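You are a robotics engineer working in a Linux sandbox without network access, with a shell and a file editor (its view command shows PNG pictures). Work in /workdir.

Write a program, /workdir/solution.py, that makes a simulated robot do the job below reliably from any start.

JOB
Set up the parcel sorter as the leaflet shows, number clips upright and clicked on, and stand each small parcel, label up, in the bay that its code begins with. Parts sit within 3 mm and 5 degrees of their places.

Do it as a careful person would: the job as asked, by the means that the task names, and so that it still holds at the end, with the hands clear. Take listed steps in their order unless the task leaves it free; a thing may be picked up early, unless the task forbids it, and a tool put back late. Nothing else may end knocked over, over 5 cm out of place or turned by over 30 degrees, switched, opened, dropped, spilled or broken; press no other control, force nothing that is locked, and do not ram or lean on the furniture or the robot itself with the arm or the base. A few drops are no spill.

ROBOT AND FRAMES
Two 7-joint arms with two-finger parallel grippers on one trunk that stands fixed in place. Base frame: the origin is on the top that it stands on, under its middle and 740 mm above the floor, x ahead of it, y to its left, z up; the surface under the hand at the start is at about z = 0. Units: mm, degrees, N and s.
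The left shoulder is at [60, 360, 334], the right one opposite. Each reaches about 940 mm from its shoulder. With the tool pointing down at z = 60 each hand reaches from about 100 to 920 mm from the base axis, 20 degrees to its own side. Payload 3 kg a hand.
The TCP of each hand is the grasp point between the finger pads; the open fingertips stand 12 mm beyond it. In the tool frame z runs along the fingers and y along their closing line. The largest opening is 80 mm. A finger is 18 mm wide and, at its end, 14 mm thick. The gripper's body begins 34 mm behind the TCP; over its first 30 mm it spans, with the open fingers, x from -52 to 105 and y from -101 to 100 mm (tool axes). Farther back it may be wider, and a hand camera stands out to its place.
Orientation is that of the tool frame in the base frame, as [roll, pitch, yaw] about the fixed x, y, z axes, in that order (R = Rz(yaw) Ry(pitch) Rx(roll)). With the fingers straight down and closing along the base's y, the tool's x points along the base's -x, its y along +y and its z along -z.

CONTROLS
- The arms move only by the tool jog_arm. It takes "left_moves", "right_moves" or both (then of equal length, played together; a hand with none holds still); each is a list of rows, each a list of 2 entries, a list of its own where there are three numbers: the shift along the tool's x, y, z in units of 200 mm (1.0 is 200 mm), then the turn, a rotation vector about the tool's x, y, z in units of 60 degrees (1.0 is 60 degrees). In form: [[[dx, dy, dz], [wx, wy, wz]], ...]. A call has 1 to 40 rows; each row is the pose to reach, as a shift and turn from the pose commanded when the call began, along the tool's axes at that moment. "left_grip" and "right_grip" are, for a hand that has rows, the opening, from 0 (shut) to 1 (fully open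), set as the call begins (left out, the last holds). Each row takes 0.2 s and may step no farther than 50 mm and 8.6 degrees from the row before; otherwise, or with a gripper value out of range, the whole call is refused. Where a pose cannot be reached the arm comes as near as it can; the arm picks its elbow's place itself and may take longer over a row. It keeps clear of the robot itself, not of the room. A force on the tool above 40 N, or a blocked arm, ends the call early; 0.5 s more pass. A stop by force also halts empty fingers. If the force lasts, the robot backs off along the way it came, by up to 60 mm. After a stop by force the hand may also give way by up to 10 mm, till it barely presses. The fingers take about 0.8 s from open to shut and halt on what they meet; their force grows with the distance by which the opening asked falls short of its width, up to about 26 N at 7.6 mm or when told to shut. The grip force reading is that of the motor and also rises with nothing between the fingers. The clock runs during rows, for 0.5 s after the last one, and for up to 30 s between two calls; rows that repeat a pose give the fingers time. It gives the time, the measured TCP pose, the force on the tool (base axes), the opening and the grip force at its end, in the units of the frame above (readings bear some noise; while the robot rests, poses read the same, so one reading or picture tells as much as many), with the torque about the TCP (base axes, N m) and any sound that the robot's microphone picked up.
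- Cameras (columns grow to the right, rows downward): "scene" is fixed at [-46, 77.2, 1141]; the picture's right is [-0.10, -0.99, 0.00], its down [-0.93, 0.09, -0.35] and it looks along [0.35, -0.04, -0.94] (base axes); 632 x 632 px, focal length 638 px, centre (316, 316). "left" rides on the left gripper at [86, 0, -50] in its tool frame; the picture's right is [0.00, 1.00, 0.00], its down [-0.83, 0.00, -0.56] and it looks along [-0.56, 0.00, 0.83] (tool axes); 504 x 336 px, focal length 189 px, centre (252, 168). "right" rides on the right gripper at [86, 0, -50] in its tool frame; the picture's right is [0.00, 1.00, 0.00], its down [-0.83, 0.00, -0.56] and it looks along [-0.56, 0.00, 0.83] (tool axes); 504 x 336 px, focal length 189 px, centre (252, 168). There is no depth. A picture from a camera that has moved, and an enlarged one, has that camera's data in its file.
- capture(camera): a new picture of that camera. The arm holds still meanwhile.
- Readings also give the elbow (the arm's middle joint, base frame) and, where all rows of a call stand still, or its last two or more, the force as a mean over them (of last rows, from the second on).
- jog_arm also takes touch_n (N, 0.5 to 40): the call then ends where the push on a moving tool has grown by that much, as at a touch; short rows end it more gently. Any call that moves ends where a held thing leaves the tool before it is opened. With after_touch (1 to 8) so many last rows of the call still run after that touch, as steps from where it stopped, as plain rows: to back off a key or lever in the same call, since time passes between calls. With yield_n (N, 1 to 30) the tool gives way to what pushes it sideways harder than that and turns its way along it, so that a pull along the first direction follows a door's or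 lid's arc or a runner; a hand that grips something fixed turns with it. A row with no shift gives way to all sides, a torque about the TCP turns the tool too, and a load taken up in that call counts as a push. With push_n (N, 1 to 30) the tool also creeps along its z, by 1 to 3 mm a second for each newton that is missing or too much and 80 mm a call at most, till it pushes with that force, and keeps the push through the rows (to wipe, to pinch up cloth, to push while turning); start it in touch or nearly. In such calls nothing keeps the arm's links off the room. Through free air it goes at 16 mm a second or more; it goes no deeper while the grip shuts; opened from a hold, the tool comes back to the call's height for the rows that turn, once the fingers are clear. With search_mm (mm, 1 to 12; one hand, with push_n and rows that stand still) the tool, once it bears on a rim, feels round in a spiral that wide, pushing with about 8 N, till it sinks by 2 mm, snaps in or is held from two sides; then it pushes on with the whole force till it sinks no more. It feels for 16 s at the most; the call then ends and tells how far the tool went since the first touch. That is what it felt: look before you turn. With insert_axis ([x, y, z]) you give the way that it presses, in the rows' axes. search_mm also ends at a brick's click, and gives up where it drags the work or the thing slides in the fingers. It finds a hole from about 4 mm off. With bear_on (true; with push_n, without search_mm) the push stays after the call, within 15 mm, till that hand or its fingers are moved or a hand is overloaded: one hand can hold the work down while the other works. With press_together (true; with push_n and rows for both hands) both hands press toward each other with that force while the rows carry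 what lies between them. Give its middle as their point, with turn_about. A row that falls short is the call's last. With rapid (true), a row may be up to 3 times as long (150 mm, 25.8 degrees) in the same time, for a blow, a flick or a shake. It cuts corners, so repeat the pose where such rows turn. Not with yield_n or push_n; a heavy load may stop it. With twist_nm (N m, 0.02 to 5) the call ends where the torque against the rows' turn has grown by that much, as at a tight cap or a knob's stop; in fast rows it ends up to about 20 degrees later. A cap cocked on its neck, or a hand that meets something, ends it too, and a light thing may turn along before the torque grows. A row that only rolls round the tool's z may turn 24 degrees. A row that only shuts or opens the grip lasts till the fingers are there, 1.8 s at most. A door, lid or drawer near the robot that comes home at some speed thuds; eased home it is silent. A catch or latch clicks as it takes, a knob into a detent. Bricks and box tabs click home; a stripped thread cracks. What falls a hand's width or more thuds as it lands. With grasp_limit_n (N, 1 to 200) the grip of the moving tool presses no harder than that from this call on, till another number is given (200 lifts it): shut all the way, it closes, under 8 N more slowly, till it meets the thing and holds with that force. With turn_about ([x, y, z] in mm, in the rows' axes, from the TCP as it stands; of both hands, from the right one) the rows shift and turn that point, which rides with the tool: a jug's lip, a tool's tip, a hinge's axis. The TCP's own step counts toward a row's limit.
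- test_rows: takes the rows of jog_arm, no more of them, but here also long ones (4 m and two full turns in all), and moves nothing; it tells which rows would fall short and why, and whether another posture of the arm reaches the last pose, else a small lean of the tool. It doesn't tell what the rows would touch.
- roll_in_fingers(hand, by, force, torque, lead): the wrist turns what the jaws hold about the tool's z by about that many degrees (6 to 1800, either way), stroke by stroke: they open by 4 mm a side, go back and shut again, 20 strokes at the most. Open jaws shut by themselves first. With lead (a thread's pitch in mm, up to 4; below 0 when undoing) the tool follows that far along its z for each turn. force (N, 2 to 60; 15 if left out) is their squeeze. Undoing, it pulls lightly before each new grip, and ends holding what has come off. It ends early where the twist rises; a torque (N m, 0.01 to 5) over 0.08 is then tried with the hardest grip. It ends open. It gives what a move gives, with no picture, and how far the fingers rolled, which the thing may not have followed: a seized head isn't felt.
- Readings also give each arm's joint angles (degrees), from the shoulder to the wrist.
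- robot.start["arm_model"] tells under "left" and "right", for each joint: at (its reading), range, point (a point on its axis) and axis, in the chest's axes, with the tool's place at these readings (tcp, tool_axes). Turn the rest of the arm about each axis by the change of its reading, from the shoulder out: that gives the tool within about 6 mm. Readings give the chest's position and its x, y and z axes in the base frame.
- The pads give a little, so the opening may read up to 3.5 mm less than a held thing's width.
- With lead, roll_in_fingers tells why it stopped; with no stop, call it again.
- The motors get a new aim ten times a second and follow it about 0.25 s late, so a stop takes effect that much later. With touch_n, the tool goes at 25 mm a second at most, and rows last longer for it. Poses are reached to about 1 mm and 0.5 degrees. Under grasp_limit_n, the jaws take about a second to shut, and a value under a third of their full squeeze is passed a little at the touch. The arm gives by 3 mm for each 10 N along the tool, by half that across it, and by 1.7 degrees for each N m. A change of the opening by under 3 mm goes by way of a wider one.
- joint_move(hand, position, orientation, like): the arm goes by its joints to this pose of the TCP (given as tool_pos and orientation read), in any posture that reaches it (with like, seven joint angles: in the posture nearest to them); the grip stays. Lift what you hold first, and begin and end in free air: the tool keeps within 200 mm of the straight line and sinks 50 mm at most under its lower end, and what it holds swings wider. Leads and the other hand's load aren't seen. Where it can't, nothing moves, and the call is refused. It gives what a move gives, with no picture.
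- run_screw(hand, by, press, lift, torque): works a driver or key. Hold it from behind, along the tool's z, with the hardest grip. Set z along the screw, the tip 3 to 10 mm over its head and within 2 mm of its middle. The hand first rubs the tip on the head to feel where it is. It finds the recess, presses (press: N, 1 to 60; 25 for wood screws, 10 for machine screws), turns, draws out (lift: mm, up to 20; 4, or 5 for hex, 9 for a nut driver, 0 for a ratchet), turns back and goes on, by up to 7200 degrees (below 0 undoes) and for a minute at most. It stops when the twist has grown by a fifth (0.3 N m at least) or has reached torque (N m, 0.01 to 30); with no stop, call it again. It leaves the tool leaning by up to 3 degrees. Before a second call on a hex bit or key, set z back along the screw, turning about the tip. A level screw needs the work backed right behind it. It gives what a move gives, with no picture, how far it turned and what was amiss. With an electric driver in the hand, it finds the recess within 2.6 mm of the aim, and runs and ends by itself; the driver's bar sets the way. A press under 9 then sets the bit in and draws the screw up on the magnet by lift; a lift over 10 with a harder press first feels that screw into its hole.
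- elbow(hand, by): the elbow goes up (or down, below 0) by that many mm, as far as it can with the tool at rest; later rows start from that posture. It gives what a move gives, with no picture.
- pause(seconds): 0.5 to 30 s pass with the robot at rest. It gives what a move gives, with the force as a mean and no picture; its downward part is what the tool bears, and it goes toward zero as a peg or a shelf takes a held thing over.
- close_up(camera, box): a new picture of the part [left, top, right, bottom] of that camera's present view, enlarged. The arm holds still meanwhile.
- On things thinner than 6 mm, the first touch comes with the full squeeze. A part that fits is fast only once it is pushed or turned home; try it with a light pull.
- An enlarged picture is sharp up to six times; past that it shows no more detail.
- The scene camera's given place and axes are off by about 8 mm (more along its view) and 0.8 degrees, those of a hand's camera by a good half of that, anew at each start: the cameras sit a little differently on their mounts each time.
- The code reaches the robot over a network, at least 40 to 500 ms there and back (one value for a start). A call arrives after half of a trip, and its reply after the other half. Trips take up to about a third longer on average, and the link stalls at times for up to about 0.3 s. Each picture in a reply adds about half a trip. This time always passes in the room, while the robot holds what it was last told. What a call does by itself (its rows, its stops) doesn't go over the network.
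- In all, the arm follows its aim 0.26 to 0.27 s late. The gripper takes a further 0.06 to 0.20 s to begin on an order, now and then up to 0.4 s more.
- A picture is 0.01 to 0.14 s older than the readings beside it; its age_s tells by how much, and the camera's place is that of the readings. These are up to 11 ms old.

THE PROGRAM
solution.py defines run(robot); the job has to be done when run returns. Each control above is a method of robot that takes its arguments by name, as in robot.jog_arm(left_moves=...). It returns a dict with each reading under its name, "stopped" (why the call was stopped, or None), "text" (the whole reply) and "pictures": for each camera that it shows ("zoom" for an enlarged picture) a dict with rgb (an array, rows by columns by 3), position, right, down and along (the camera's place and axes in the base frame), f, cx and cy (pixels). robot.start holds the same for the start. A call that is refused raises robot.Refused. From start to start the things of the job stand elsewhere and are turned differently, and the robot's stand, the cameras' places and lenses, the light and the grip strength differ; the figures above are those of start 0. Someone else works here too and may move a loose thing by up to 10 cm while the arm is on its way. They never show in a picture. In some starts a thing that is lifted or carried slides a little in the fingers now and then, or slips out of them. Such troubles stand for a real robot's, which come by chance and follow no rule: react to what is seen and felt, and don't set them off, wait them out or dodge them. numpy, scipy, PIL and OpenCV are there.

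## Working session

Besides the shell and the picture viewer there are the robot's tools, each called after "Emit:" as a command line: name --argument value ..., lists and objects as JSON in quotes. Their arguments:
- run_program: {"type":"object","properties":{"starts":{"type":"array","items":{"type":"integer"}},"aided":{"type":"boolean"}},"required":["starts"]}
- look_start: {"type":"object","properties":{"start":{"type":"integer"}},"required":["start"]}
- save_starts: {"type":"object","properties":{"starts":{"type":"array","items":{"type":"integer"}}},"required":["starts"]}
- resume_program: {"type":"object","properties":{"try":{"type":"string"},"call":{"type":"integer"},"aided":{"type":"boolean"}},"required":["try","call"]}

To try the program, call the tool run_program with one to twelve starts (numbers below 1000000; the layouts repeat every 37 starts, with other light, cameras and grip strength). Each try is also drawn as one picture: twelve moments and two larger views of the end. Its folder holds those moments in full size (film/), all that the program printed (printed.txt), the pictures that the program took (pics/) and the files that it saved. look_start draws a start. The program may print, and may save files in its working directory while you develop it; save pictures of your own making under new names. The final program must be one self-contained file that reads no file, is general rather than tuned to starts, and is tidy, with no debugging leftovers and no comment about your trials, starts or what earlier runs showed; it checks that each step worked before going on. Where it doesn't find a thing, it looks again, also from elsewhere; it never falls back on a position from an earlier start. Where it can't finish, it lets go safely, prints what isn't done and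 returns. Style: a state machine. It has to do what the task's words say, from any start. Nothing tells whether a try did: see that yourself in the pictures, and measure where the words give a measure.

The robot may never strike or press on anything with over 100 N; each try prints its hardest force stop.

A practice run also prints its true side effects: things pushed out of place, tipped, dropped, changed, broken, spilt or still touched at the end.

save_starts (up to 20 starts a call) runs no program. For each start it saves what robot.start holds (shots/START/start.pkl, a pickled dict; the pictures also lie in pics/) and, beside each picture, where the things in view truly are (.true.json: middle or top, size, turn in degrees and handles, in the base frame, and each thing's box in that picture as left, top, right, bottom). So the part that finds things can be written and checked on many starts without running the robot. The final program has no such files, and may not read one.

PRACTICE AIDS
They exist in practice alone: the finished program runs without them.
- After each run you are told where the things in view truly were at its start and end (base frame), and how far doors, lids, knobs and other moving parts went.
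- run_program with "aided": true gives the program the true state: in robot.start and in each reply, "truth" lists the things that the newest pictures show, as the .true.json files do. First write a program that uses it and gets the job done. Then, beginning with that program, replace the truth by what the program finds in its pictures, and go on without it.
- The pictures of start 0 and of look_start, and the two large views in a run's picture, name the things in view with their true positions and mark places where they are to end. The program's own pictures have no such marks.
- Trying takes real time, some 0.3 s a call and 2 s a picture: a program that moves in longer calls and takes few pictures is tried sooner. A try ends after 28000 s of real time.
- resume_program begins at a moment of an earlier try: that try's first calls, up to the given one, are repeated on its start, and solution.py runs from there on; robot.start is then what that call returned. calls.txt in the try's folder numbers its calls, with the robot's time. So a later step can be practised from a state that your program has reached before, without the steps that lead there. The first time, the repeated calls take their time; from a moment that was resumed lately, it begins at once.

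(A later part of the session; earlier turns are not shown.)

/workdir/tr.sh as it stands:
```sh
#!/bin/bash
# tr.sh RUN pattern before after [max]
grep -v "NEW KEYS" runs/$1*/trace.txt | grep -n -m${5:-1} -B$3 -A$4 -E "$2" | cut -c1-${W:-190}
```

```bash
cd /workdir && for s in 149 152 156 160; do echo == $s; grep -E "^confirm (left|right) parcel" -A1 runs/031_start$s/trace.txt | grep -E "off place" | tail -14 | cut -c1-200; done
```

```text
== 149
    truth small parcel [272.0, 209.0, 40.0] -90.0 0 err [ 3.9  0.7 -0.2] off place [ 1.  -3.8  0.2]
    truth small parcel [275.0, 105.0, 35.0] -90.0 0 err [ 0.5 -0.3 -0.2] off place [ 0.  -0.8  0.2]
    truth small parcel [276.0, 0.0, 44.0] -90.0 0 err [ 0.1  0.8 -0.2] off place [0.  0.2 0.2]
    truth small parcel [272.0, 209.0, 40.0] -90.0 0 err [ 0.5  0.3 -0.2] off place [ 1.  -3.8  0.2]
    truth small parcel [272.0, 209.0, 40.0] -90.0 0 err [ 1.1  0.6 -0.2] off place [ 1.  -3.8  0.2]
    truth small parcel [275.0, 210.0, 40.0] -90.0 0 err [ 1.   0.  -0.2] off place [ 0.  -0.8  0.2]
    truth small parcel [351.0, 211.0, 37.0] -90.0 0 err [ 1.3 -0.1 -0.2] off place [-1.   4.2  0.2]
    truth small parcel [348.0, 105.0, 42.0] -90.0 0 err [ 0.8 -0.  -0.2] off place [0.  1.2 0.2]
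    truth small parcel [346.0, 1.0, 34.0] -90.0 0 err [ 0.3 -0.6 -0.7] off place [-1.  -0.8  0.7]
    truth small parcel [275.0, 210.0, 40.0] -90.0 0 err [ 0.9 -0.1 -0.2] off place [ 0.  -0.8  0.2]
    truth small parcel [275.0, 105.0, 35.0] -90.0 0 err [ 1.1 -0.6 -0.2] off place [ 0.  -0.8  0.2]
    truth small parcel [276.0, 0.0, 44.0] -90.0 0 err [ 0.5  0.6 -0.2] off place [0.  0.2 0.2]
    truth small parcel [351.0, 211.0, 37.0] -90.0 0 err [ 1.1  0.  -0.2] off place [-1.   4.2  0.2]
    truth small parcel [347.0, 210.0, 37.0] -90.0 0 err [ 0.8  0.2 -0.2] off place [0.  0.2 0.2]
== 152
    truth small parcel [271.0, 159.0, 40.0] -90.0 0 err [ 5.   0.3 -0.2] off place [ 1.1 -4.3  0.2]
    truth small parcel [275.0, 54.0, 35.0] -90.0 0 err [-0.2  0.8 -0.2] off place [ 1.1 -0.3  0.2]
    truth small parcel [275.0, -51.0, 44.0] -90.0 0 err [-0.5  1.1 -0.2] off place [ 1.1 -0.2  0.2]
    truth small parcel [271.0, 159.0, 40.0] -90.0 0 err [ 0.8 -0.7 -0.2] off place [ 1.1 -4.3  0.2]
    truth small parcel [271.0, 159.0, 40.0] -90.0 0 err [ 0.6  0.6 -0.2] off place [ 1.1 -4.3  0.2]
    truth small parcel [275.0, 160.0, 40.0] -90.0 0 err [ 0.1  0.2 -0.2] off place [ 0.1 -0.3  0.2]
    truth small parcel [350.0, 159.0, 37.0] -90.0 0 err [-0.1 -0.1 -0.2] off place [1.  3.7 0.2]
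    truth small parcel [347.0, 55.0, 42.0] -90.0 0 err [ 0.2 -0.7 -0.2] off place [0.  0.7 0.2]
    truth small parcel [347.0, -50.0, 34.0] -90.0 0 err [-0.4 -0.  -0.7] off place [0.  0.8 0.7]
    truth small parcel [275.0, 160.0, 40.0] -90.0 0 err [-0.3 -0.1 -0.2] off place [ 0.1 -0.3  0.2]
    truth small parcel [275.0, 54.0, 35.0] -90.0 0 err [-0.3  0.2 -0.2] off place [ 1.1 -0.3  0.2]
    truth small parcel [275.0, -51.0, 44.0] -90.0 0 err [-0.5  0.5 -0.2] off place [ 1.1 -0.2  0.2]
    truth small parcel [350.0, 159.0, 37.0] -90.0 0 err [ 0.5 -0.4 -0.2] off place [1.  3.7 0.2]
    truth small parcel [346.0, 160.0, 37.0] -90.0 0 err [ 0.5  0.5 -0.2] off place [ 0.  -0.3  0.2]
== 156
    truth small parcel [346.0, 1.0, 34.0] -90.0 0 err [ 0.2 -0.4 -0.7] off place [-0.8 -0.3  0.7]
    truth small parcel [272.0, 210.0, 40.0] -90.0 0 err [-0.2 -0.3 -0.2] off place [ 0.2 -3.3  0.2]
    truth small parcel [274.0, 104.0, 35.0] -90.0 0 err [ 0.2  0.6 -0.2] off place [ 1.2 -1.3  0.2]
    truth small parcel [276.0, -1.0, 44.0] -90.0 0 err [-0.4  0.6 -0.2] off place [1.2 0.7 0.2]
    truth small parcel [272.0, 210.0, 40.0] -90.0 0 err [-0.3  0.2 -0.2] off place [ 0.2 -3.3  0.2]
    truth small parcel [275.0, 210.0, 40.0] -90.0 0 err [-0.1  0.3 -0.2] off place [ 0.2 -0.3  0.2]
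    truth small parcel [350.0, 210.0, 37.0] -90.0 0 err [-0.1  0.5 -0.2] off place [0.2 3.7 0.2]
    truth small parcel [348.0, 105.0, 42.0] -90.0 0 err [-0.7  0.9 -0.2] off place [0.2 1.7 0.2]
    truth small parcel [346.0, 1.0, 34.0] -90.0 0 err [ 0.1 -0.1 -0.7] off place [-0.8 -0.3  0.7]
    truth small parcel [275.0, 210.0, 40.0] -90.0 0 err [-0.1 -0.1 -0.2] off place [ 0.2 -0.3  0.2]
    truth small parcel [274.0, 104.0, 35.0] -90.0 0 err [ 0.1  0.9 -0.2] off place [ 1.2 -1.3  0.2]
    truth small parcel [276.0, -1.0, 44.0] -90.0 0 err [-0.6  0.9 -0.2] off place [1.2 0.7 0.2]
    truth small parcel [350.0, 210.0, 37.0] -90.0 0 err [-0.1  0.6 -0.2] off place [0.2 3.7 0.2]
    truth small parcel [346.0, 210.0, 37.0] -90.0 0 err [ 0.2  1.  -0.2] off place [ 0.2 -0.3  0.2]
== 160
    truth small parcel [346.0, -1.0, 34.0] -90.0 0 err [-0.9  0.3 -0.7] off place [1.  0.1 0.7]
    truth small parcel [271.0, 209.0, 40.0] -90.0 0 err [-0.2  0.3 -0.2] off place [ 1.  -3.8  0.2]
    truth small parcel [275.0, 105.0, 35.0] -90.0 0 err [-0.9 -0.3 -0.2] off place [-0.   0.1  0.2]
    truth small parcel [275.0, -2.0, 44.0] -90.0 0 err [-0.9  0.6 -0.2] off place [2.  0.1 0.2]
    truth small parcel [271.0, 209.0, 40.0] -90.0 0 err [ 0.5  0.2 -0.2] off place [ 1.  -3.8  0.2]
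    truth small parcel [275.0, 210.0, 40.0] -90.0 0 err [ 0.1 -0.  -0.2] off place [-0.   0.2  0.2]
    truth small parcel [350.0, 210.0, 37.0] -90.0 0 err [-0.8  0.2 -0.2] off place [0.  4.2 0.2]
    truth small parcel [347.0, 106.0, 42.0] -90.0 0 err [-0.4 -0.8 -0.2] off place [-1.   1.1  0.2]
    truth small parcel [346.0, -1.0, 34.0] -90.0 0 err [-0.9 -0.3 -0.7] off place [1.  0.1 0.7]
    truth small parcel [275.0, 210.0, 40.0] -90.0 0 err [-0.4 -0.1 -0.2] off place [-0.   0.2  0.2]
    truth small parcel [275.0, 105.0, 35.0] -90.0 0 err [-0.7 -0.8 -0.2] off place [-0.   0.1  0.2]
    truth small parcel [275.0, -2.0, 44.0] -90.0 0 err [-0.9  0.3 -0.2] off place [2.  0.1 0.2]
    truth small parcel [350.0, 210.0, 37.0] -90.0 0 err [-0.3  0.3 -0.2] off place [0.  4.2 0.2]
    truth small parcel [346.0, 211.0, 37.0] -90.0 0 err [-0.4 -0.2 -0.2] off place [-1.   0.2  0.2]
```

```bash
cd /workdir && for s in 148 149 151 152 155 156 158 160; do echo == $s; grep -E "^plan parcel (1|4)" runs/031_start$s/trace.txt | cut -c1-220; done; cat src/e_transfer.py
```

```text
== 148
plan parcel 1 -> T(parcel 1 right grasp P[ 0.  0. 21.][180.   0.   0.] cost 1.7 pick 0.0 open 71 put 1.2 open 61 goal P[346.4 159.7  36.8][  0.  -0. -90.]) cpu0.1
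plan parcel 4 -> T(parcel 4 left grasp P[ 0.  0. 30.][180. -25. 180.] cost 7.5 pick 2.9 open 72 put 3.8 open 62 goal P[275.4 159.7  39.8][  0.  -0. -90.]) cpu2.6
plan parcel 1 -> T(parcel 1 right grasp P[ 0.   0.  33.5][180.   0.   0.] cost 7.5 pick 4.2 open 61 put 3.2 open 56 goal P[346.4 159.7  36.8][  0.  -0. -90.]) cpu1.0
plan parcel 4 -> T(parcel 4 right grasp P[ 0.  0. 30.][180.   0.   0.] cost 5.8 pick 2.7 open 59 put 3.1 open 57 goal P[275.4 159.7  39.8][  0.  -0. -90.]) cpu1.5
plan parcel 1 -> T(parcel 1 right grasp P[ 0.   0.  33.5][180.   0.   0.] cost 7.1 pick 3.8 open 65 put 3.2 open 56 goal P[346.4 159.7  36.8][  0.  -0. -90.]) cpu1.3
== 149
plan parcel 1 -> T(parcel 1 left grasp P[ 6.  0. 27.][180.   0. 180.] cost 3.9 pick 0.6 open 71 put 2.5 open 61 goal P[346.8 210.   36.8][  0.   0. -90.]) cpu0.6
plan parcel 4 -> T(parcel 4 right grasp P[ 0.  0. 24.][180.   0.   0.] cost 4.0 pick 0.4 open 72 put 2.9 open 59 goal P[275.8 210.   39.8][  0.   0. -90.]) cpu0.8
plan parcel 1 -> T(parcel 1 right grasp P[ 0.   0.  33.5][180.   0.   0.] cost 6.9 pick 3.7 open 65 put 3.1 open 56 goal P[346.8 210.   36.8][  0.   0. -90.]) cpu0.9
plan parcel 4 -> T(parcel 4 right grasp P[ 0.  0. 30.][180.   0.   0.] cost 5.2 pick 2.6 open 57 put 2.6 open 57 goal P[275.8 210.   39.8][  0.   0. -90.]) cpu0.8
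plan parcel 1 -> T(parcel 1 right grasp P[ 0.   0.  33.5][180.   0.   0.] cost 6.2 pick 3.0 open 65 put 3.1 open 56 goal P[346.8 210.   36.8][  0.   0. -90.]) cpu0.8
== 151
plan parcel 1 -> T(parcel 1 right grasp P[ 6.  0. 27.][180.   0.   0.] cost 4.1 pick 3.3 open 71 put 0.1 open 61 goal P[346.3 259.7  36.8][  0.  -0. -90.]) cpu1.2
plan parcel 4 -> T(parcel 4 right grasp P[ 0.  0. 24.][180.   0.   0.] cost 3.6 pick 0.0 open 72 put 3.1 open 59 goal P[275.3 259.8  39.8][  0.  -0. -90.]) cpu0.4
plan parcel 4 -> T(parcel 4 right grasp P[ 0.  0. 24.][180.   0.   0.] cost 3.5 pick 0.0 open 72 put 3.1 open 59 goal P[275.3 259.8  39.8][  0.  -0. -90.]) cpu0.5
plan parcel 1 -> T(parcel 1 right grasp P[ 0.   0.  33.5][180.   0.   0.] cost 7.1 pick 3.9 open 61 put 3.2 open 56 goal P[346.3 259.7  36.8][  0.  -0. -90.]) cpu1.6
== 152
plan parcel 1 -> T(parcel 1 right grasp P[ 6.  0. 27.][180.   0. 180.] cost 2.6 pick 0.6 open 71 put 1.2 open 61 goal P[346.3 160.   36.8][ -0.  -0. -90.]) cpu0.2
plan parcel 4 -> T(parcel 4 right grasp P[ 0.  0. 24.][180.   0.   0.] cost 4.0 pick 0.4 open 72 put 2.9 open 59 goal P[275.3 160.1  39.8][ -0.  -0. -90.]) cpu0.5
plan parcel 1 -> T(parcel 1 right grasp P[ 0.   0.  33.5][180.   0.   0.] cost 6.8 pick 3.3 open 65 put 3.4 open 56 goal P[346.3 160.   36.8][ -0.  -0. -90.]) cpu1.8
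plan parcel 4 -> T(parcel 4 right grasp P[ 0.  0. 30.][180.   0.   0.] cost 5.4 pick 2.4 open 57 put 3.0 open 57 goal P[275.3 160.1  39.8][ -0.  -0. -90.]) cpu1.6
plan parcel 1 -> T(parcel 1 right grasp P[ 0.   0.  33.5][180.   0.   0.] cost 6.3 pick 3.4 open 65 put 2.8 open 56 goal P[346.3 160.   36.8][ -0.  -0. -90.]) cpu1.2
== 155
plan parcel 1 -> T(parcel 1 right grasp P[ 0.  0. 21.][180.   0.   0.] cost 2.0 pick 0.5 open 71 put 1.2 open 61 goal P[346.7 160.   36.8][  0.   0. -90.]) cpu0.1
plan parcel 4 -> T(parcel 4 right grasp P[ 0.  0. 24.][180.   0.   0.] cost 3.8 pick 0.4 open 72 put 2.6 open 59 goal P[275.7 160.   39.8][  0.   0. -90.]) cpu0.3
plan parcel 1 -> T(parcel 1 right grasp P[ 0.   0.  33.5][180.   0.   0.] cost 7.9 pick 4.2 open 65 put 3.7 open 56 goal P[346.7 160.   36.8][  0.   0. -90.]) cpu1.2
plan parcel 4 -> T(parcel 4 right grasp P[ 0.  0. 30.][180.   0.   0.] cost 4.7 pick 2.0 open 59 put 2.6 open 57 goal P[275.7 160.   39.8][  0.   0. -90.]) cpu0.7
== 156
plan parcel 1 -> T(parcel 1 left grasp P[ 6.  0. 27.][180.   0. 180.] cost 3.8 pick 0.6 open 71 put 2.5 open 61 goal P[346.3 210.2  36.8][  0.   0. -90.]) cpu0.6
plan parcel 4 -> T(parcel 4 left grasp P[ 0.  0. 30.][180. -35. 180.] cost 8.9 pick 3.8 open 72 put 4.2 open 59 goal P[275.3 210.2  39.8][  0.   0. -90.]) cpu4.8
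plan parcel 1 -> T(parcel 1 right grasp P[ 0.   0.  33.5][180.   0.   0.] cost 6.5 pick 3.7 open 65 put 2.8 open 56 goal P[346.3 210.2  36.8][  0.   0. -90.]) cpu1.2
plan parcel 4 -> T(parcel 4 right grasp P[ 0.  0. 30.][180.   0.   0.] cost 5.4 pick 2.6 open 59 put 2.7 open 57 goal P[275.3 210.2  39.8][  0.   0. -90.]) cpu0.8
plan parcel 1 -> T(parcel 1 right grasp P[ 0.   0.  33.5][180.   0.   0.] cost 6.3 pick 3.5 open 65 put 2.9 open 56 goal P[346.3 210.2  36.8][  0.   0. -90.]) cpu0.7
== 158
plan parcel 1 -> T(parcel 1 right grasp P[ 0.  0. 21.][180.   0.   0.] cost 2.0 pick 0.5 open 71 put 1.2 open 61 goal P[346.4 160.5  36.8][  0.   0. -90.]) cpu0.1
plan parcel 4 -> T(parcel 4 right grasp P[ 0.  0. 24.][180.   0.   0.] cost 4.4 pick 0.4 open 72 put 3.2 open 57 goal P[275.4 160.5  39.8][  0.   0. -90.]) cpu1.4
== 160
plan parcel 1 -> T(parcel 1 right grasp P[ 0.  0. 21.][180.   0.   0.] cost 2.2 pick 0.5 open 71 put 1.2 open 61 goal P[345.8 210.   36.8][  0.   0. -90.]) cpu0.1
plan parcel 4 -> T(parcel 4 right grasp P[ 6.  0. 24.][180.   0.   0.] cost 4.4 pick 0.9 open 72 put 2.7 open 59 goal P[274.8 210.   39.8][  0.   0. -90.]) cpu1.1
plan parcel 1 -> T(parcel 1 right grasp P[ 0.   0.  33.5][180.   0.   0.] cost 7.0 pick 4.2 open 61 put 2.7 open 58 goal P[345.8 210.   36.8][  0.   0. -90.]) cpu1.6
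plan parcel 4 -> T(parcel 4 right grasp P[ 0.  0. 30.][180.   0.   0.] cost 6.0 pick 2.7 open 57 put 3.3 open 57 goal P[274.8 210.   39.8][  0.   0. -90.]) cpu1.0
plan parcel 1 -> T(parcel 1 right grasp P[ 0.   0.  33.5][180.   0.   0.] cost 6.8 pick 3.8 open 61 put 3.0 open 56 goal P[345.8 210.   36.8][  0.   0. -90.]) cpu1.2
# ---------------------------------------------------------------------------- planning the transfers

CARRY_HEIGHT = {"short divider": 78, "long divider": 78, "clip": 84, "parcel": 98}  # of a part's foot
DIVIDER_LEAN = 7.0  # how far the long divider can lean in its holder
LEAFLET_GIVES = (0, 12, 26)  # how far the hand may ease the leaflet back to make room
PITCHES = {0: 0, 15: 1, -15: 1.2, 25: 2, -25: 2.4, 35: 3, -35: 4, 45: 4.5, -45: 5, 55: 6}  # of the tool, with their costs
PUSHER = 5.0  # the opening with which a part is pushed
DEAR = 11.0  # a transfer that costs more is only made if nothing better is found
AWKWARD = 10.0  # for a pick that costs more, it may be better to make room or to push the part first
HOPELESS = 20.0  # the cost that stands for no way at all
NEAR = 220.0  # parts that are closer together can be in the way of taking each other

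# The turns that lay a box on each of its faces, upright first.
RESTS = [np.eye(3), turn(X, 90), turn(X, -90), turn(Y, 90), turn(Y, -90), turn(X, 180)]


@dataclass(eq=False)
class Grasp:
    tool: np.ndarray  # in the part's frame
    width: float
    cost: float
    tip: np.ndarray = field(default_factory=pose)  # how the part moves as the fingers shut, in its frame
    exact: bool = True


@dataclass(eq=False)
class Stance:
    """How an arm stands to take or leave a part: it comes straight down from hover to tool."""
    hand: object
    tool: np.ndarray
    lift: float
    joints: np.ndarray
    park: tuple  # where the other arm waits
    opening: float
    cost: float

    @property
    def hover(self):
        return raised(self.tool, self.lift)


@dataclass(eq=False)
class Transfer:
    part: Part
    grasp: Grasp
    pick: Stance
    goal: np.ndarray
    put: Stance
    cost: float
    final: bool = False
    give: float = 0


def resting(part, rotation, x, y, level=0.0):
    return pose((x, y, level + np.abs(rotation[Z]) @ part.size / 2), rotation)


def turns_needed(part, rotation):
    """How many transfers it takes to stand a part upright; each turns it about the line between the fingers."""
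    if rotation[Z, Z] > 0.7:
        return 0
    return 1 if abs(rotation[Z, X]) > 0.7 or (part.kind == "clip" and rotation[Z, Z] > -0.7) else 2


def grasps(part, at, few=False):
    """Ways to hold a part that rests at this pose, the most natural first; few leaves out the in-between ones."""
    up_axis = np.argmax(np.abs(at[Z, :3]))
    up, height = np.eye(3)[up_axis] * np.sign(at[Z, up_axis]), part.size[up_axis]
    if part.is_divider:
        depths = {6: 0, 0: 0.5, -3: 1} if height > 10 else {-8.5: 0}
        offsets = {0: 0, 25: 1, 50: 2.5} if part.kind == "short divider" else {0: 0, 30: 1, 60: 3}
    elif part.kind == "clip":
        depths, offsets = {4: 0, 1.5: 0.3, -2: 1}, {0: 0, 5: 1}
    else:
        depths, offsets = {10: 0, 4: 0.3, 0: 0.6, -2.5: 1.2}, {0: 0, 6: 0.2, 18: 1.5, 30: 3}
    if few:
        depths, offsets = ({key: costs[key] for key in (min(costs), max(costs))} for costs in (depths, offsets))
    found = []
    for axis, side in itertools.product(range(3), (1, -1)):
        if axis == up_axis or part.size[axis] > FULLY_OPEN - 3:
            continue
        across = np.eye(3)[axis] * side
        level = np.column_stack([np.cross(up, across), across, -up])
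        for depth, offset, pitch in itertools.product(depths, {*offsets, *(-o for o in offsets)}, PITCHES):
            if abs(offset) + 8 <= np.abs(level[:, X]) @ part.size / 2:
                tool = pose(up * (height / 2 - depth) + level[:, X] * offset, level @ turn(Y, pitch))
                found.append(Grasp(tool, part.size[axis], depths[depth] + offsets[abs(offset)] + PITCHES[pitch]))
    if part.kind == "long divider" and up_axis == Z:
        foot = pose(-up * height / 2)
        found += [Grasp(g.tool, g.width, g.cost + 0.5, foot @ pose(rotation=turn(X, lean)) @ inverse(foot))
                  for g in found for lean in (DIVIDER_LEAN, -DIVIDER_LEAN)]
    return sorted(found, key=lambda grasp: grasp.cost)


def rough_grasps(part, at, step=15):
    """Grasps of a clip askew or off its middle, which do to get it out of a tight place."""
    found, top = [], at[Z, 3] + np.abs(at[Z, :3]) @ part.size / 2
    pitches = [pitch for pitch in PITCHES if abs(pitch) < 40 and part.kind == "clip"]
    for yaw, depth, pitch in itertools.product(range(0, 360, step), (4, -2), pitches):
        tool = inverse(at) @ flat(*at[:2, 3], top - depth, yaw) @ pose(rotation=DOWN @ turn(Y, pitch))
        found += [Grasp(tool, 24, 3 + abs(shift) / 15 + (depth < 0) + PITCHES[pitch], pose(tool[:3, Y] * shift), exact=False)
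                  for shift in (0, 20, -20)]
    return sorted(found, key=lambda grasp: grasp.cost)


def pushers(part, at, way):
    """Tool poses behind a part from which the fingers can push it this way, with their costs, cheapest first."""
    top = at[Z, 3] + np.abs(at[Z, :3]) @ part.size / 2
    behind = at[:3, 3] * (1, 1, 0) - way * (np.abs(way @ at[:3, :3]) @ part.size / 2 + 5)
    path, found = flat(*behind, np.degrees(np.arctan2(way[Y], way[X]))), []
    for tilt, towards, spin in itertools.product((0, 15, 30, 45, 60), range(0, 360, 30), range(0, 360, 30)):
        rotation = turn(Z, towards) @ turn(Y, tilt) @ turn(Z, spin - towards) @ DOWN
        fingers = finger_points(PUSHER) @ rotation.T
        height = max(max(top - 16, 2) - fingers[:, Z].min(), 5.5 - (PALM @ rotation[Z]).min())
        if (tilt or not towards) and height + fingers[:, Z].min() < top - 7:
            fingers = fingers[height + fingers[:, Z] < top + 2]
            ahead = fingers[:, X].max()
            front = fingers[fingers[:, X] > ahead - 2.5, Y]
            tool = path @ pose((-ahead, -(front.min() + front.max()) / 2, height), rotation)
            found.append((tool, tilt / 12 + 2 * max(0, 1 - np.ptp(front) / 24)))
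    return sorted(found, key=lambda pusher: pusher[1])


class Planner:
    """Decides which part is moved next, with which grasp and to where."""

    def __init__(self, navigator):
        self.navigator, self.world, self.hands = navigator, navigator.world, navigator.hands

    def room(self, part, at, tool, obstacles, plays=(9, 6, 4, 2.5, 1.5), least_gap=0.3, width=None):
        """The opening and a cost for tightness, or None where the gripper does not fit."""
        palm = apply(tool, PALM)
        if palm[:, Z].min() < 5 or apply(tool, finger_points(20))[:, Z].min() < 1.4:
            return None
        palm_gap = obstacles.clearance(palm, enough=14)
        if palm_gap < 2.5 or (np.abs(apply(inverse(at), palm)) < part.size / 2 + 3).all(1).any():
            return None
        if width is None:
            width = 2 * np.abs(apply(inverse(tool) @ at, corners(part.size))[:, Y]).max()
        options = []
        for play in plays:
            opening = round(min(width + 2 * play, FULLY_OPEN), 1)
            gap = obstacles.clearance(apply(tool, finger_points(opening)), enough=6)
            if gap > least_gap:
                tightness = (6 - gap) * 0.5 + max(0, min(6, plays[0]) - play) * 0.4
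                options.append((tightness + 3 * max(0, least_gap + 1.2 - min(gap, play)), opening))
            if gap == 6:
                break
        if not options:
            return None
        cost, opening = min(options)
        return opening, cost + (14 - palm_gap) * 0.25

    def stance(self, hand, part, at, tool, room, obstacles, limit, then=()):
        """How an arm can stand for a tool pose at a cost under the limit, or None."""
        opening, cost = room[0], room[1] + part.misgivings(hand, tool)
        usual = max(45, CARRY_HEIGHT[part.kind] - apply(at, corners(part.size))[:, Z].min())
        for lift, extra in ((usual, 0), (48, 1.5))[:1 + (usual > 55)]:
            tools = [raised(tool, lift), raised(tool, lift / 2), *then, tool]
            found = cost + extra < limit and self.navigator.posture(hand, tools, obstacles, limit - cost - extra)
            if found:
                joints, park, strain = found
                return Stance(hand, tool, lift, joints, park, opening, cost + extra + strain)
        return None

    def picks(self, part, at, grasp, obstacles, limit):
        """The stances, of either hand and under the limit, for taking a part with a grasp."""
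        tool = at @ grasp.tip @ grasp.tool
        able = [hand for hand in self.hands if hand.within_reach(tool)]
        room = able and self.room(part, at, tool, obstacles)
        for hand in able if room else ():
            cost = room[1] + grasp.cost + 0.4 * (hand.parked is not None)
            stance = self.stance(hand, part, at, tool, (room[0], cost), obstacles, limit)
            if stance:
                yield stance

    def easiest(self, part, at, candidates, obstacles, limit):
        """The cheapest grasp and stance under the limit, or None."""
        best = None
        for grasp in candidates:
            for stance in self.picks(part, at, grasp, obstacles, limit) if grasp.cost + 1 < limit else ():
                if stance.cost < limit:
                    best, limit = (grasp, stance), stance.cost
        return best

    def hardness(self, part, at, obstacles, limit=HOPELESS):
        """About the cost of the easiest pick, up to the limit."""
        pick = self.easiest(part, at, grasps(part, at, few=True) + rough_grasps(part, at, 30), obstacles, limit)
        return pick[1].cost if pick else limit

    def tightness(self, part, obstacles):
        """The cost of the easiest way to fit the part in its place."""
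        place, least = part.places(self.world.tray)[0], HOPELESS
        for grasp, hand in itertools.product(grasps(part, place, few=True), self.hands):
            stance = grasp.cost + 0.5 < least and self.put(hand, part, place, grasp, obstacles, least - grasp.cost)
            if stance:
                least = min(least, grasp.cost + stance.cost)
        return least

    def crowding(self, at):
        """A cost for lying near the arms' bases, the mast or the bench's front edge."""
        room = [norm(at[:2, 3] - hand.arm.shoulder[:2]) - 300 for hand in self.hands]
        return -np.minimum(0, room + [norm(at[:2, 3]) - 180, at[X, 3] - 130]).sum() / 20

    def put(self, hand, part, goal, grasp, obstacles, limit):
        tool = goal @ grasp.tool
        room = tool[Z, Z] < -0.5 and hand.within_reach(tool) and self.room(part, goal, tool, obstacles, (4, 2.5, 1.5), -1.5)
        return self.stance(hand, part, goal, tool, room, obstacles, limit) if room else None

    def cheapest(self, part, picks, goals, obstacles, limit):
        """The best transfer under the limit from one of the picks to one of the goals, or None."""
        best = None
        for (grasp, pick), goal in itertools.product(picks, goals):
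            put = pick.cost < limit and self.put(pick.hand, part, goal, grasp, obstacles, limit - pick.cost)
            cost = pick.cost + put.cost + norm(put.joints - pick.joints) / 200 if put else np.inf
            if cost < limit:
                best, limit = Transfer(part, grasp, pick, goal, put, cost), cost
        return best

    def direct(self, part, at, obstacles, limit=HOPELESS):
        """The best way to fit an upright part with a single grasp, or None."""
        best, places = None, part.places(self.world.tray)
        for grasp in grasps(part, at):
            if grasp.cost + 2.5 > limit:
                break
            picks = [(grasp, stance) for stance in self.picks(part, at, grasp, obstacles, limit)]
            transfer = self.cheapest(part, picks, places, obstacles, limit)
            if transfer:
                best, limit = replace(transfer, final=True), transfer.cost
        return best

    def free_spots(self, part):
        """Places on the table with room round them, the handiest first."""
        spots = lattice(220, 900, 20) + (380, 0, 0)
        gaps = self.world.obstacles([part]).add_columns(self.hands).clearance(spots[:, None], enough=130)
        gaps -= max(part.size) / 2
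        reach = np.array([np.abs(norm(spots - hand.arm.shoulder * (1, 1, 0), axis=1) - 460) for hand in self.hands])
        scores = reach.min(0) / 150 + np.maximum(0, reach.max(0) - 200) / 150 - np.minimum(gaps, 85) / 25
        scores += (norm(spots - part.pose[:3, 3], axis=1) + norm(spots - self.world.tray[:3, 3], axis=1)) / 600
        chosen = []
        for index in np.argsort(scores):
            if gaps[index] > 25 and len(chosen) < 6 and all(norm(spots[index] - spot) > 110 for spot in chosen):
                chosen.append(spots[index])
        return chosen

    def good_picks(self, part, obstacles):
        """The best pick of each sort, the cheapest first."""
        sorts, at = {}, part.pose
        picks = [(grasp, stance) for grasp in grasps(part, at) if grasp.cost < 8
                 for stance in self.picks(part, at, grasp, obstacles, HOPELESS)]
        rough = self.easiest(part, at, rough_grasps(part, at), obstacles, min([HOPELESS] + [s.cost for _, s in picks]))
        for grasp, stance in sorted(picks + [rough] * bool(rough), key=lambda pick: pick[1].cost):
            sort = (stance.hand, *np.round(grasp.tool[:3, Y]), *np.round(grasp.tool[:3, Z] * 3))
            sorts.setdefault(sort, (grasp, stance))
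        return list(sorts.values())

    def aside(self, part, obstacles, onwards=True):
        """A transfer to a free spot; onwards, to one from which the part can be fitted or is nearer to upright."""
        picks, needed = self.good_picks(part, obstacles), turns_needed(part, part.pose)
        rests = [rest for rest in RESTS if turns_needed(part, rest) == max(0, needed - 1)]
        best, least = None, 40
        for count, spot in enumerate(self.free_spots(part) if picks else ()):
            goals = [resting(part, turn(Z, yaw) @ rest, *spot[:2]) for yaw in range(0, 360, 45) for rest in rests]
            options = filter(None, (self.cheapest(part, picks, [goal], obstacles, least) for goal in goals))
            for transfer in sorted(options, key=lambda transfer: transfer.cost)[:4]:
                onward = self.direct(part, transfer.goal, obstacles, least - transfer.cost) if needed < 2 else None
                cost = transfer.cost + (onward.cost if onward else np.inf if onwards and needed < 2 else 12)
                if cost < least:
                    best, least = transfer, cost
            if best and (count > 1 or least < picks[0][1].cost + 7):
                break
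        return best and replace(best, cost=least + 2)

    def pusher(self, part, way, distance, obstacles, limit):
        """The stance for a push, if there is one that costs less than the limit."""
        at, best = part.pose, None
        shifts = way * np.array([[0], [0.5], [1]]) * (distance + 5)
        for tool, cost in pushers(part, at, way):
            if cost + 1 > limit:
                break
            rooms = (self.room(part, shifted(at, s), shifted(tool, s), obstacles, (PUSHER / 2,), width=0) for s in shifts)
            rooms, end = list(itertools.takewhile(bool, rooms)), shifted(tool, shifts[-1])
            for hand in self.hands if len(rooms) == len(shifts) else ():
                stance = hand.within_reach(end) and self.stance(hand, part, at, tool, (PUSHER, max(rooms)[1] + cost),
                                                                obstacles, limit, [raised(end, 40), end])
                if stance:
                    best, limit = stance, stance.cost
        return best

    def shove(self, part, obstacles, limit=np.inf):
        """A push along the table after which the part is easier to take; its cost includes that of taking it."""
        at, ends = part.pose, []
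        fixed = self.world.obstacles([part]).add_columns(self.hands)
        skin = apply(at, box_surface(-part.size / 2, part.size / 2, 10))
        least_gap = min(4, fixed.clearance(skin) - 0.5)
        face = at[:3, np.argmin(np.abs(at[Z, :3]))] * (1, 1, 0)
        for angle in range(0, 360, 30):
            way, askew = turn(Z, angle) @ face / norm(face), angle % 90 > 0
            for distance in (35, 70, 110)[:3 - askew]:
                goal = shifted(at, way * distance)
                if fixed.clearance(skin + way * distance) < least_gap or goal[X, 3] < min(at[X, 3] - 10, 90):
                    break
                cost = self.hardness(part, goal, obstacles) + self.crowding(goal) - self.crowding(at) + 2 * askew
                ends.append((cost + distance / 100, way, distance, goal))
        best = None
        for cost, way, distance, goal in sorted(ends, key=lambda end: end[0]):
            stance = self.pusher(part, way, distance, obstacles, min(2 * (limit - cost), HOPELESS))
            if stance:
                limit = cost + stance.cost / 2
                best = Transfer(part, None, stance, goal, replace(stance, tool=shifted(stance.tool, way * (distance + 5))), limit)
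        return best

    def carry(self, part):
        """The best transfer that takes a part to its place, or to a spot from which it can get there."""
        world, found = self.world, []
        by_leaflet = norm(apply(inverse(world.leaflet), part.pose[:3, 3]) / (110, 330, np.inf), np.inf) < 1
        for give, straight in itertools.product(LEAFLET_GIVES[:1 + 2 * by_leaflet], (True, False)):
            obstacles = world.obstacles([part], give)
            if straight:
                transfer = part.upright and self.direct(part, part.pose, obstacles)
            else:
                transfer = not part.is_divider and self.aside(part, obstacles)
            if transfer:
                found.append(replace(transfer, give=give, cost=transfer.cost + give / 8))
                if found[-1].cost < DEAR:
                    break
        return min(found, key=lambda transfer: transfer.cost, default=None)

    def clear_away(self, part):
        obstacles = self.world.obstacles([part])
        return self.aside(part, obstacles, onwards=False) or self.shove(part, obstacles)

    def make_room(self, part, site, measure, needed):
        """A transfer of a loose part that is in the way at a site, if that is worth it or needed."""
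        loose = [other for other in self.world.parts
                 if not (other is part or other.done or other.is_divider or other.pose is None)]
        near = sorted((other for other in loose if difference(other.pose, site)[0] < NEAR),
                      key=lambda other: difference(other.pose, site)[0])
        now = near and measure(self.world.obstacles([part]))
        for group in [[other] for other in near] + [near[:count] for count in range(2, len(near) + 1)]:
            gain = now - measure(self.world.obstacles([part, *group]))
            transfer = gain > 3 and self.clear_away(group[-1])
            if transfer and (needed or transfer.pick.cost / 2 + 2 < gain):
                return transfer
        return None

    def plan(self, part):
        """The next transfer on behalf of a part, or None."""
        place = part.places(self.world.tray)[0]
        helper = self.make_room(part, place, lambda obstacles: self.tightness(part, obstacles), False)
        transfer = helper or self.carry(part)
        if helper or (transfer and transfer.pick.cost < AWKWARD):
            return transfer
        helper = self.make_room(part, part.pose, lambda obstacles: self.hardness(part, part.pose, obstacles), not transfer)
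        if not helper and not part.is_divider:
            helper = self.shove(part, self.world.obstacles([part]), transfer.pick.cost - 6 if transfer else np.inf)
        return helper or transfer

    def shut_in(self, part, others):
        """The other parts that are much harder to take once this one is in its place."""
        place, found = part.places(self.world.tray)[0], []
        for other in others if not part.is_divider else ():
            if other is not part and other.pose is not None and difference(other.pose, place)[0] < NEAR:
                obstacles = self.world.obstacles([part, other])
                before = self.hardness(other, other.pose, obstacles)
                if self.hardness(other, other.pose, obstacles.add_box(place, part.size)) > max(before + 2, 6):
                    found.append(other)
        return found
```

```bash
cd /workdir && cat src/c_arm.py src/e_planner.py
```

```text
# ---------------------------------------------------------------------------- the arms

DOWN = np.diag([-1.0, 1.0, -1.0])
FULLY_OPEN = 80.0
# Where an idle arm can wait: its heading outwards from straight ahead, and the bend of shoulder, elbow and wrist.
PARKS = ((60, -45, 135, 90), (100, -45, 135, 90), (15, -45, 135, 90), (0, -45, 135, 15))

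# The gripper without its fingers, in the tool's frame: as points, and coarsely as spheres.
PALM = np.vstack([box_surface((-23, -102, -52), (23, 102, -34), 8), box_surface((-30, -102, -100), (30, 102, -52), 20),
                  box_surface((-52, -17, -76), (-26, 17, -34), 10), box_surface((72, -15, -76), (105, 15, -40), 8),
                  box_surface((25, -8, -90), (72, 8, -60), 16)])
HAND_SPHERES = [(0, -53, -105, 55), (10, 0, -135, 53), (-5, 80, -108, 32), (3, -79, -48, 38), (0, -25, -62, 40),
                (0, 25, -62, 40), (0, 92, -43, 30), (95, 0, -66, 30), (-39, 0, -42, 31), (0, -41, -6, 34), (0, 41, -6, 32)]
# Spheres round each link in its own frame, from the foot out. The robot does not let them overlap.
LINK_SPHERES = [np.array(spheres, float) for spheres in (
    [(-70, 0, 50, 85), (0, 0, 34, 79), (13, 0, 108, 79), (-10, 0, 194, 56), (-9, 0, 255, 59)],
    [(-12, -80, 13, 61), (0, 0, 0, 61), (-12, 79, 14, 62)],
    [(14, 0, 106, 81), (-4, 0, 208, 51)],
    [(0, -58, 0, 59), (0, 58, 0, 59), (-75, 0, 85, 64)],
    [(0, 0, -215, 60), (0, -50, -120, 52), (0, 50, -120, 52), (-6, -84, 9, 57), (-3, 86, 11, 55)],
    [(0, 0, 0, 56), (-86, 0, -44, 56), (-92, 0, -7, 55)],
    HAND_SPHERES)]


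@lru_cache(200)
def finger_points(opening):
    x, across, z, side = np.meshgrid((-9, -3, 3, 9), (0, 0.5, 1), (12, 7, 2, -2, -6, -10, -14, -18, -26, -34), (-1, 1))
    thickness = np.interp(z, (-18, -2), (25, 14))
    return np.stack([x, side * (opening / 2 + across * thickness), z], -1).reshape(-1, 3)


def sphere_gap(a, b):
    """The least gap between two sets of spheres (x, y, z, radius)."""
    a, b = a[..., :, None, :], b[..., None, :, :]
    return (norm(a[..., :3] - b[..., :3], axis=-1) - a[..., 3] - b[..., 3]).min((-1, -2))


class Arm:
    """Kinematics and shape of one arm."""
    UPPER, OFFSET, FORE, SIDE, TOOL = 316.0, 82.5, 384.0, 88.0, 207.0
    TRUNK, LINKS, DISTAL = slice(0, 10), slice(10, 24), slice(16, None)  # of its spheres

    def __init__(self, model, chest):
        self.shoulder = np.add(model["point"][0], chest)
        self.signs = np.array([np.sign(model["axis"][0][Z]), 1] * 4)[:7]
        self.limits = np.array(model["range"], float)

    def frames(self, joints):
        q = np.moveaxis(np.asarray(joints, float) * self.signs, -1, 0)
        shoulder = pose(self.shoulder, turn(Z, q[0]))
        upper = shoulder @ pose(rotation=turn(Y, q[1]) @ turn(Z, q[2]))
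        elbow = upper @ pose((self.OFFSET, 0, self.UPPER), turn(Y, q[3]))
        fore = elbow @ pose((-self.OFFSET, 0, self.FORE), turn(Z, q[4]))
        wrist = fore @ pose(rotation=turn(Y, q[5]))
        return shoulder, upper, elbow, fore, wrist, wrist @ pose((-self.SIDE, 0, self.TOOL), turn(Z, q[6]))

    def tool(self, joints):
        return self.frames(joints)[-1]

    def spheres(self, joints):
        frames = self.frames(joints)
        frames = [pose(self.shoulder * (1, 1, 0)) + 0 * frames[0], *frames]
        centres = np.concatenate([apply(frame, spheres[:, :3]) for frame, spheres in zip(frames, LINK_SPHERES)], -2)
        radii = np.vstack(LINK_SPHERES)[:, 3:]
        return np.concatenate([centres, np.broadcast_to(radii, centres.shape[:-1] + (1,))], -1)

    def solutions(self, tool, last):
        """The elbow-up postures for a tool pose at these angles of the last joint."""
        wrist = tool[:3, :3] @ turn(Z, -last * self.signs[6])
        x, y, z = ((tool[:3, 3] - self.shoulder) @ wrist - (-self.SIDE, 0, self.TOOL)).T
        upper, fore = np.hypot(self.UPPER, self.OFFSET), np.hypot(self.FORE, self.OFFSET)
        with np.errstate(invalid="ignore"):
            bend = np.arccos((x * x + y * y + z * z - upper ** 2 - fore ** 2) / (2 * upper * fore))
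            bend += np.arctan2(self.OFFSET, self.UPPER) + np.arctan2(self.OFFSET, self.FORE)
            spread = np.arccos((self.OFFSET * np.sin(bend) + self.UPPER * np.cos(bend) + self.FORE) / np.hypot(x, z))
        q6 = np.arctan2(-x, z) + np.array([[-1], [1]]) * spread
        q5 = np.arctan2(y, -x * np.cos(q6) - z * np.sin(q6))
        side, index = np.nonzero(np.isfinite(q5))
        q4, q5, q6 = np.degrees([bend[index], q5[side, index], q6[side, index]])
        m = wrist[index] @ turn(Y, -q6) @ turn(Z, -q5) @ turn(Y, -q4)
        side = np.where(m[:, 2, 0] < 0, 1, -1)
        q1, q2, q3 = np.degrees([np.arctan2(side * m[:, 1, 2], side * m[:, 0, 2]),
                                 side * np.arccos(np.clip(m[:, 2, 2], -1, 1)),
                                 np.arctan2(side * m[:, 2, 1], -side * m[:, 2, 0])])
        return np.stack([q1, q2, q3, q4, q5, q6, last[index] * self.signs[6]], -1) * self.signs

    def margin(self, joints):
        return np.minimum(joints - self.limits[:, 0], self.limits[:, 1] - joints).min(-1)

    def postures(self, tool):
        """Usable postures for a tool pose, and how strained each of them is."""
        return self.remembered_postures(tool.tobytes())

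    @lru_cache(5000)
    def remembered_postures(self, key):
        tool = np.frombuffer(key).reshape(4, 4)
        joints = self.solutions(tool, np.arange(*self.limits[6], 2.0))
        joints = joints[self.margin(joints) > 3]
        q1, q2, q3 = (joints * self.signs)[:, :3].T
        out = turn(Z, q1) @ turn(Y, q2) @ turn(Z, q3) @ (self.OFFSET, 0, self.UPPER)
        reach = apply(tool, (0, 0, -self.TOOL)) - self.shoulder
        reach = reach - tool[:3, :3] @ turn(Z, -joints[:, 6] * self.signs[6]) @ (-self.SIDE, 0, 0)
        swing = np.abs(out[:, X] * reach[:, Y] - out[:, Y] * reach[:, X]) / norm(reach[:, :2], axis=1)
        roll = np.abs(joints[:, 4])
        flip = np.interp(roll, (0, 100, 160), (0, 1.7, 6))
        # With shoulder and wrist both nearly straight, a rolled forearm leaves the arm close to a singularity.
        singular = np.interp(np.hypot(joints[:, 1], joints[:, 5]), (15, 40), (5, 0)) * np.interp(roll, (20, 60), (0, 1))
        strain = swing / 80 + flip + singular + np.maximum(0, 15 - self.margin(joints)) / 4
        usable = out[:, Z] > 60
        return joints[usable], strain[usable]

    @lru_cache(None)
    def parked_spheres(self, park):
        return self.spheres(self.upright(*park))

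    def upright(self, heading, shoulder, elbow, wrist):
        """The posture in which the whole arm lies in one upright plane."""
        return np.array([np.sign(self.shoulder[Y]) * heading, shoulder, 0, elbow, 0, wrist, 0]) * self.signs

    def legs(self, start, end):
        """Postures along the straight way between two, so close that the tool goes nearly straight too."""
        path = self.tool(np.linspace(start, end, 9))[:, :3, 3]
        chord = np.linspace(path[0], path[-1], 9)
        if norm(path - chord, axis=1).max() < 120 and path[:, Z].min() > chord[:, Z].min() - 25:
            return [end]
        return self.legs(start, (start + end) / 2) + self.legs((start + end) / 2, end)


# ---------------------------------------------------------------------------- postures and routes

LEAST_GAP = 7.0  # between the spheres of links where an arm stands


@dataclass(eq=False)
class Viewpoint:
    hand: object
    heading: float
    slope: float
    joints: np.ndarray
    park: tuple
    strain: float


def link_gap(links, obstacles):
    """The least gap that an arm's spheres keep from the bench and the things on it."""
    return np.minimum(obstacles.clearance(links[..., :3], links[..., 3]), (links[..., Z] - links[..., 3]).min(-1))


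def winding_way(start, end, limits, clear):
    """A way found by growing branches at random from both ends until two can be joined, or None."""
    random = np.random.default_rng(0)
    trees = [[start]], [[end]]  # each branch lists the postures from its root on

    def nearest(tree, joints):
        return tree[norm(np.array([branch[-1] for branch in tree]) - joints, axis=1).argmin()]

    for attempt in range(3000):
        side = attempt % 2
        aim = np.clip(start + (end - start) * random.random() + random.normal(0, 35, len(start)), *limits.T)
        branch = nearest(trees[side], aim)
        tip = branch[-1] + (aim - branch[-1]) * min(1, random.uniform(5, 40) / norm(aim - branch[-1]))
        if clear(branch[-1], tip):
            trees[side].append(branch + [tip])
            other = nearest(trees[1 - side], tip)
            if clear(tip, other[-1]):
                way = (branch + [tip] + other[::-1])[::1 - 2 * side]
                for k, stop in enumerate(way[:-2]):
                    del way[k + 1:next((m for m in range(len(way) - 1, k + 1, -1) if clear(way[k], way[m])), 0)]
                return way
    return None


class Navigator:
    """Finds postures and routes that keep the arms clear of the bench and of the robot itself."""

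    def __init__(self, world, hands):
        self.world, self.hands = world, hands
        self.columns = Obstacles().add_columns(hands)
        self.feet = np.vstack([LINK_SPHERES[0] + (*hand.arm.shoulder[:2], 0, 0) for hand in hands])

    def other(self, hand):
        return next(h for h in self.hands if h is not hand)

    def parking(self, hand, spheres):
        """The park in which the other arm is best out of the way of these spheres, and the gap."""
        idle, options = self.other(hand), []
        for park in sorted(PARKS, key=lambda park: park != idle.parked):
            options.append((park, sphere_gap(idle.arm.parked_spheres(park), spheres).min()))
            if options[-1][1] > 28:
                break
        return max(options, key=lambda option: option[1])

    def posture(self, hand, tools, obstacles, limit=np.inf):
        """Joints for the first tool pose from which the others can be reached, parking, and a strain under the limit."""
        arm, options = hand.arm, []
        balls = LINK_SPHERES[-1]
        gripper = np.c_[apply(np.array(tools), balls[:, :3]).reshape(-1, 3), np.tile(balls[:, 3], len(tools))]
        if sphere_gap(gripper, self.feet) < LEAST_GAP:
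            return None
        for tool in reversed(tools):
            options.insert(0, arm.postures(tool))
            if sum(strain.min(initial=np.inf) for _, strain in options) >= limit * len(tools):
                return None
        chains, strain = [options[0][0][::2]], options[0][1][::2]
        for others, other_strain in options[1:]:
            steps = np.abs(chains[-1][:, None, [4, 6]] - others[:, [4, 6]]).sum(-1)
            effort = other_strain + np.maximum(0, steps - 20) / 25
            chains.append(others[effort.argmin(1)])
            strain = strain + effort.min(1)
        chains, strain, best = np.stack(chains, 1), strain / len(tools), None
        for batch in np.split(np.argsort(strain), (1, 10)):
            batch = batch[strain[batch] < limit]
            if not len(batch):
                break
            spheres = arm.spheres(chains[batch])
            own_gap = sphere_gap(spheres[..., arm.TRUNK, :], spheres[..., arm.DISTAL, :]).min(1)
            costs = strain[batch] + np.maximum(0, 25 - own_gap) / 8
            usable = np.flatnonzero((own_gap > LEAST_GAP) & (link_gap(spheres[..., arm.LINKS, :], obstacles).min(1) > 4))
            for index in usable[np.argsort(costs[usable])][::3]:
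                if costs[index] < limit:
                    park, gap = self.parking(hand, spheres[index])
                    cost = costs[index] + max(0, 25 - gap) / 8
                    if gap > LEAST_GAP and cost < limit:
                        best, limit = (chains[batch[index], 0], park, cost), cost - 0.5
        return best

    def gaps(self, hand, joints, obstacles):
        """The least gap that an arm and its load keep in each of these postures."""
        arm, idle, load = hand.arm, self.other(hand), hand.load
        spheres = arm.spheres(joints)
        points = apply(arm.tool(joints), np.vstack([PALM[::3], finger_points(hand.width)[::2], load]))
        own = np.minimum(sphere_gap(spheres[:, arm.TRUNK], spheres[:, arm.DISTAL]),
                         sphere_gap(spheres, idle.arm.spheres(idle.joints)))
        return np.min([obstacles.clearance(points), points[..., Z].min(-1), own + 4,
                       link_gap(spheres[:, arm.LINKS], obstacles) + 4,
                       self.columns.clearance(points[:, -len(load) - 1:])], 0)

    def routes(self, hand, end, obstacles):
        """Clear ways to a posture, each as the postures to pass; the lowest and shortest come first."""
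        arm, start = hand.arm, hand.joints
        ends = np.array([start, end])
        end_gaps = self.gaps(hand, ends, obstacles)

        def lifted(joints, height):
            tool = arm.tool(joints)
            if height <= tool[Z, 3] + 5:
                return joints
            options, strain = arm.postures(raised(tool, height - tool[Z, 3]))
            return options[np.argmin(norm(options - joints, axis=1) / 30 + strain)] if len(options) else joints

        def drawn_in(joints):
            neutral = arm.upright(0, -20, 130, 70)
            neutral[[0, 6]] = joints[0] + joints[2], np.clip(joints[6] + joints[4], *arm.limits[6] + (5, -5))
            return neutral

        def clear(a, b):
            """A way has to keep a good gap, but for the stretches near an end that is itself tighter."""
            count = int(max(np.abs(b - a).max() / 5, norm(arm.tool(b) - arm.tool(a)) / 18)) + 3
            joints = np.linspace(a, b, count)
            slack = np.maximum(0, np.abs(joints[:, None] - ends).max(-1) - 12) / 3
            return (self.gaps(hand, joints, obstacles) > np.minimum(14, (end_gaps - 1.5 + slack).min(1))).all()

        low, high = sorted(arm.tool(ends)[:, Z, 3])
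        ways = [[]] + [[lifted(start, z), lifted(end, z)] for z in (high, low + 45, low + 90, low + 150, 330, 420)]
        ways += [[lifted(start, z), drawn_in(start), drawn_in(end), lifted(end, z)] for z in (0, low + 70, low + 150, 330)]
        for way in dict.fromkeys(tuple(dict.fromkeys(map(tuple, [start, *way, end]))) for way in ways):
            stops = np.array(way)
            if all(map(clear, stops, stops[1:])):
                yield stops[1:]
        way = end_gaps.min() > -10 and winding_way(start, end, arm.limits + (6, -6), clear)
        if way:
            yield way[1:]

    def viewpoints(self, hand, target, distance, headings=range(0, 360, 30), slopes=(85, 70, 55, 40)):
        """Postures from which the hand's camera looks at a point."""
        obstacles = self.world.obstacles()
        for slope, heading in itertools.product(slopes, headings):
            camera = turn(Z, heading) @ DOWN @ turn(Y, slope - 90) @ turn(Z, 90) @ turn(X, -8)
            sight = turn(Z, heading) @ turn(Y, slope) @ (distance, 0, 0)
            tool = pose(target - sight, camera) @ inverse(hand.lens)
            if hand.within_reach(tool) and obstacles.clearance(apply(tool, np.vstack([PALM, finger_points(80)]))) > 20:
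                found = self.posture(hand, [tool], obstacles)
                if found:
                    yield Viewpoint(hand, heading, slope, *found)
```

```bash
cd /workdir && grep -c "^plan parcel 1" runs/02[5-9]_*/trace.txt runs/03*/trace.txt | tr '\n' ' '; W=200 ./tr.sh 031_start149 "^put" 0 0 40 | grep -n "" | tail -12; grep -n "plan parcel 4" runs/031_start149/trace.txt
```

```text
runs/031_start148/trace.txt:3 runs/031_start149/trace.txt:3 runs/031_start150/trace.txt:2 runs/031_start151/trace.txt:2 runs/031_start152/trace.txt:3 runs/031_start154/trace.txt:3 runs/031_start155/trace.txt:2 runs/031_start156/trace.txt:3 runs/031_start158/trace.txt:1 runs/031_start160/trace.txt:3 32:--
33:831:put  P[274.8 105.   34.8][  0.   0. -90.] True -> None cpu0.1
34:--
35:866:put  P[275.8   0.   43.8][  0.   0. -90.] True -> None cpu0.1
36:--
37:939:put  P[346.8 210.   36.8][  0.   0. -90.] True -> None cpu0.2
38:--
39:974:put  P[347.8 105.   41.8][  0.   0. -90.] True -> None cpu0.2
40:--
41:1050:put  P[275.8 210.   39.8][  0.   0. -90.] True -> None cpu0.2
42:--
43:1120:put  P[346.8 210.   36.8][  0.   0. -90.] True -> None cpu0.2
734:plan parcel 4 -> T(parcel 4 right grasp P[ 0.  0. 24.][180.   0.   0.] cost 4.0 pick 0.4 open 72 put 2.9 open 59 goal P[275.8 210.   39.8][  0.   0. -90.]) cpu0.8
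1020:plan parcel 4 -> T(parcel 4 right grasp P[ 0.  0. 30.][180.   0.   0.] cost 5.2 pick 2.6 open 57 put 2.6 open 57 goal P[275.8 210.   39.8][  0.   0. -90.]) cpu0.8grep: runs/02[5-9]_*/trace.txt: No such file or directory
```

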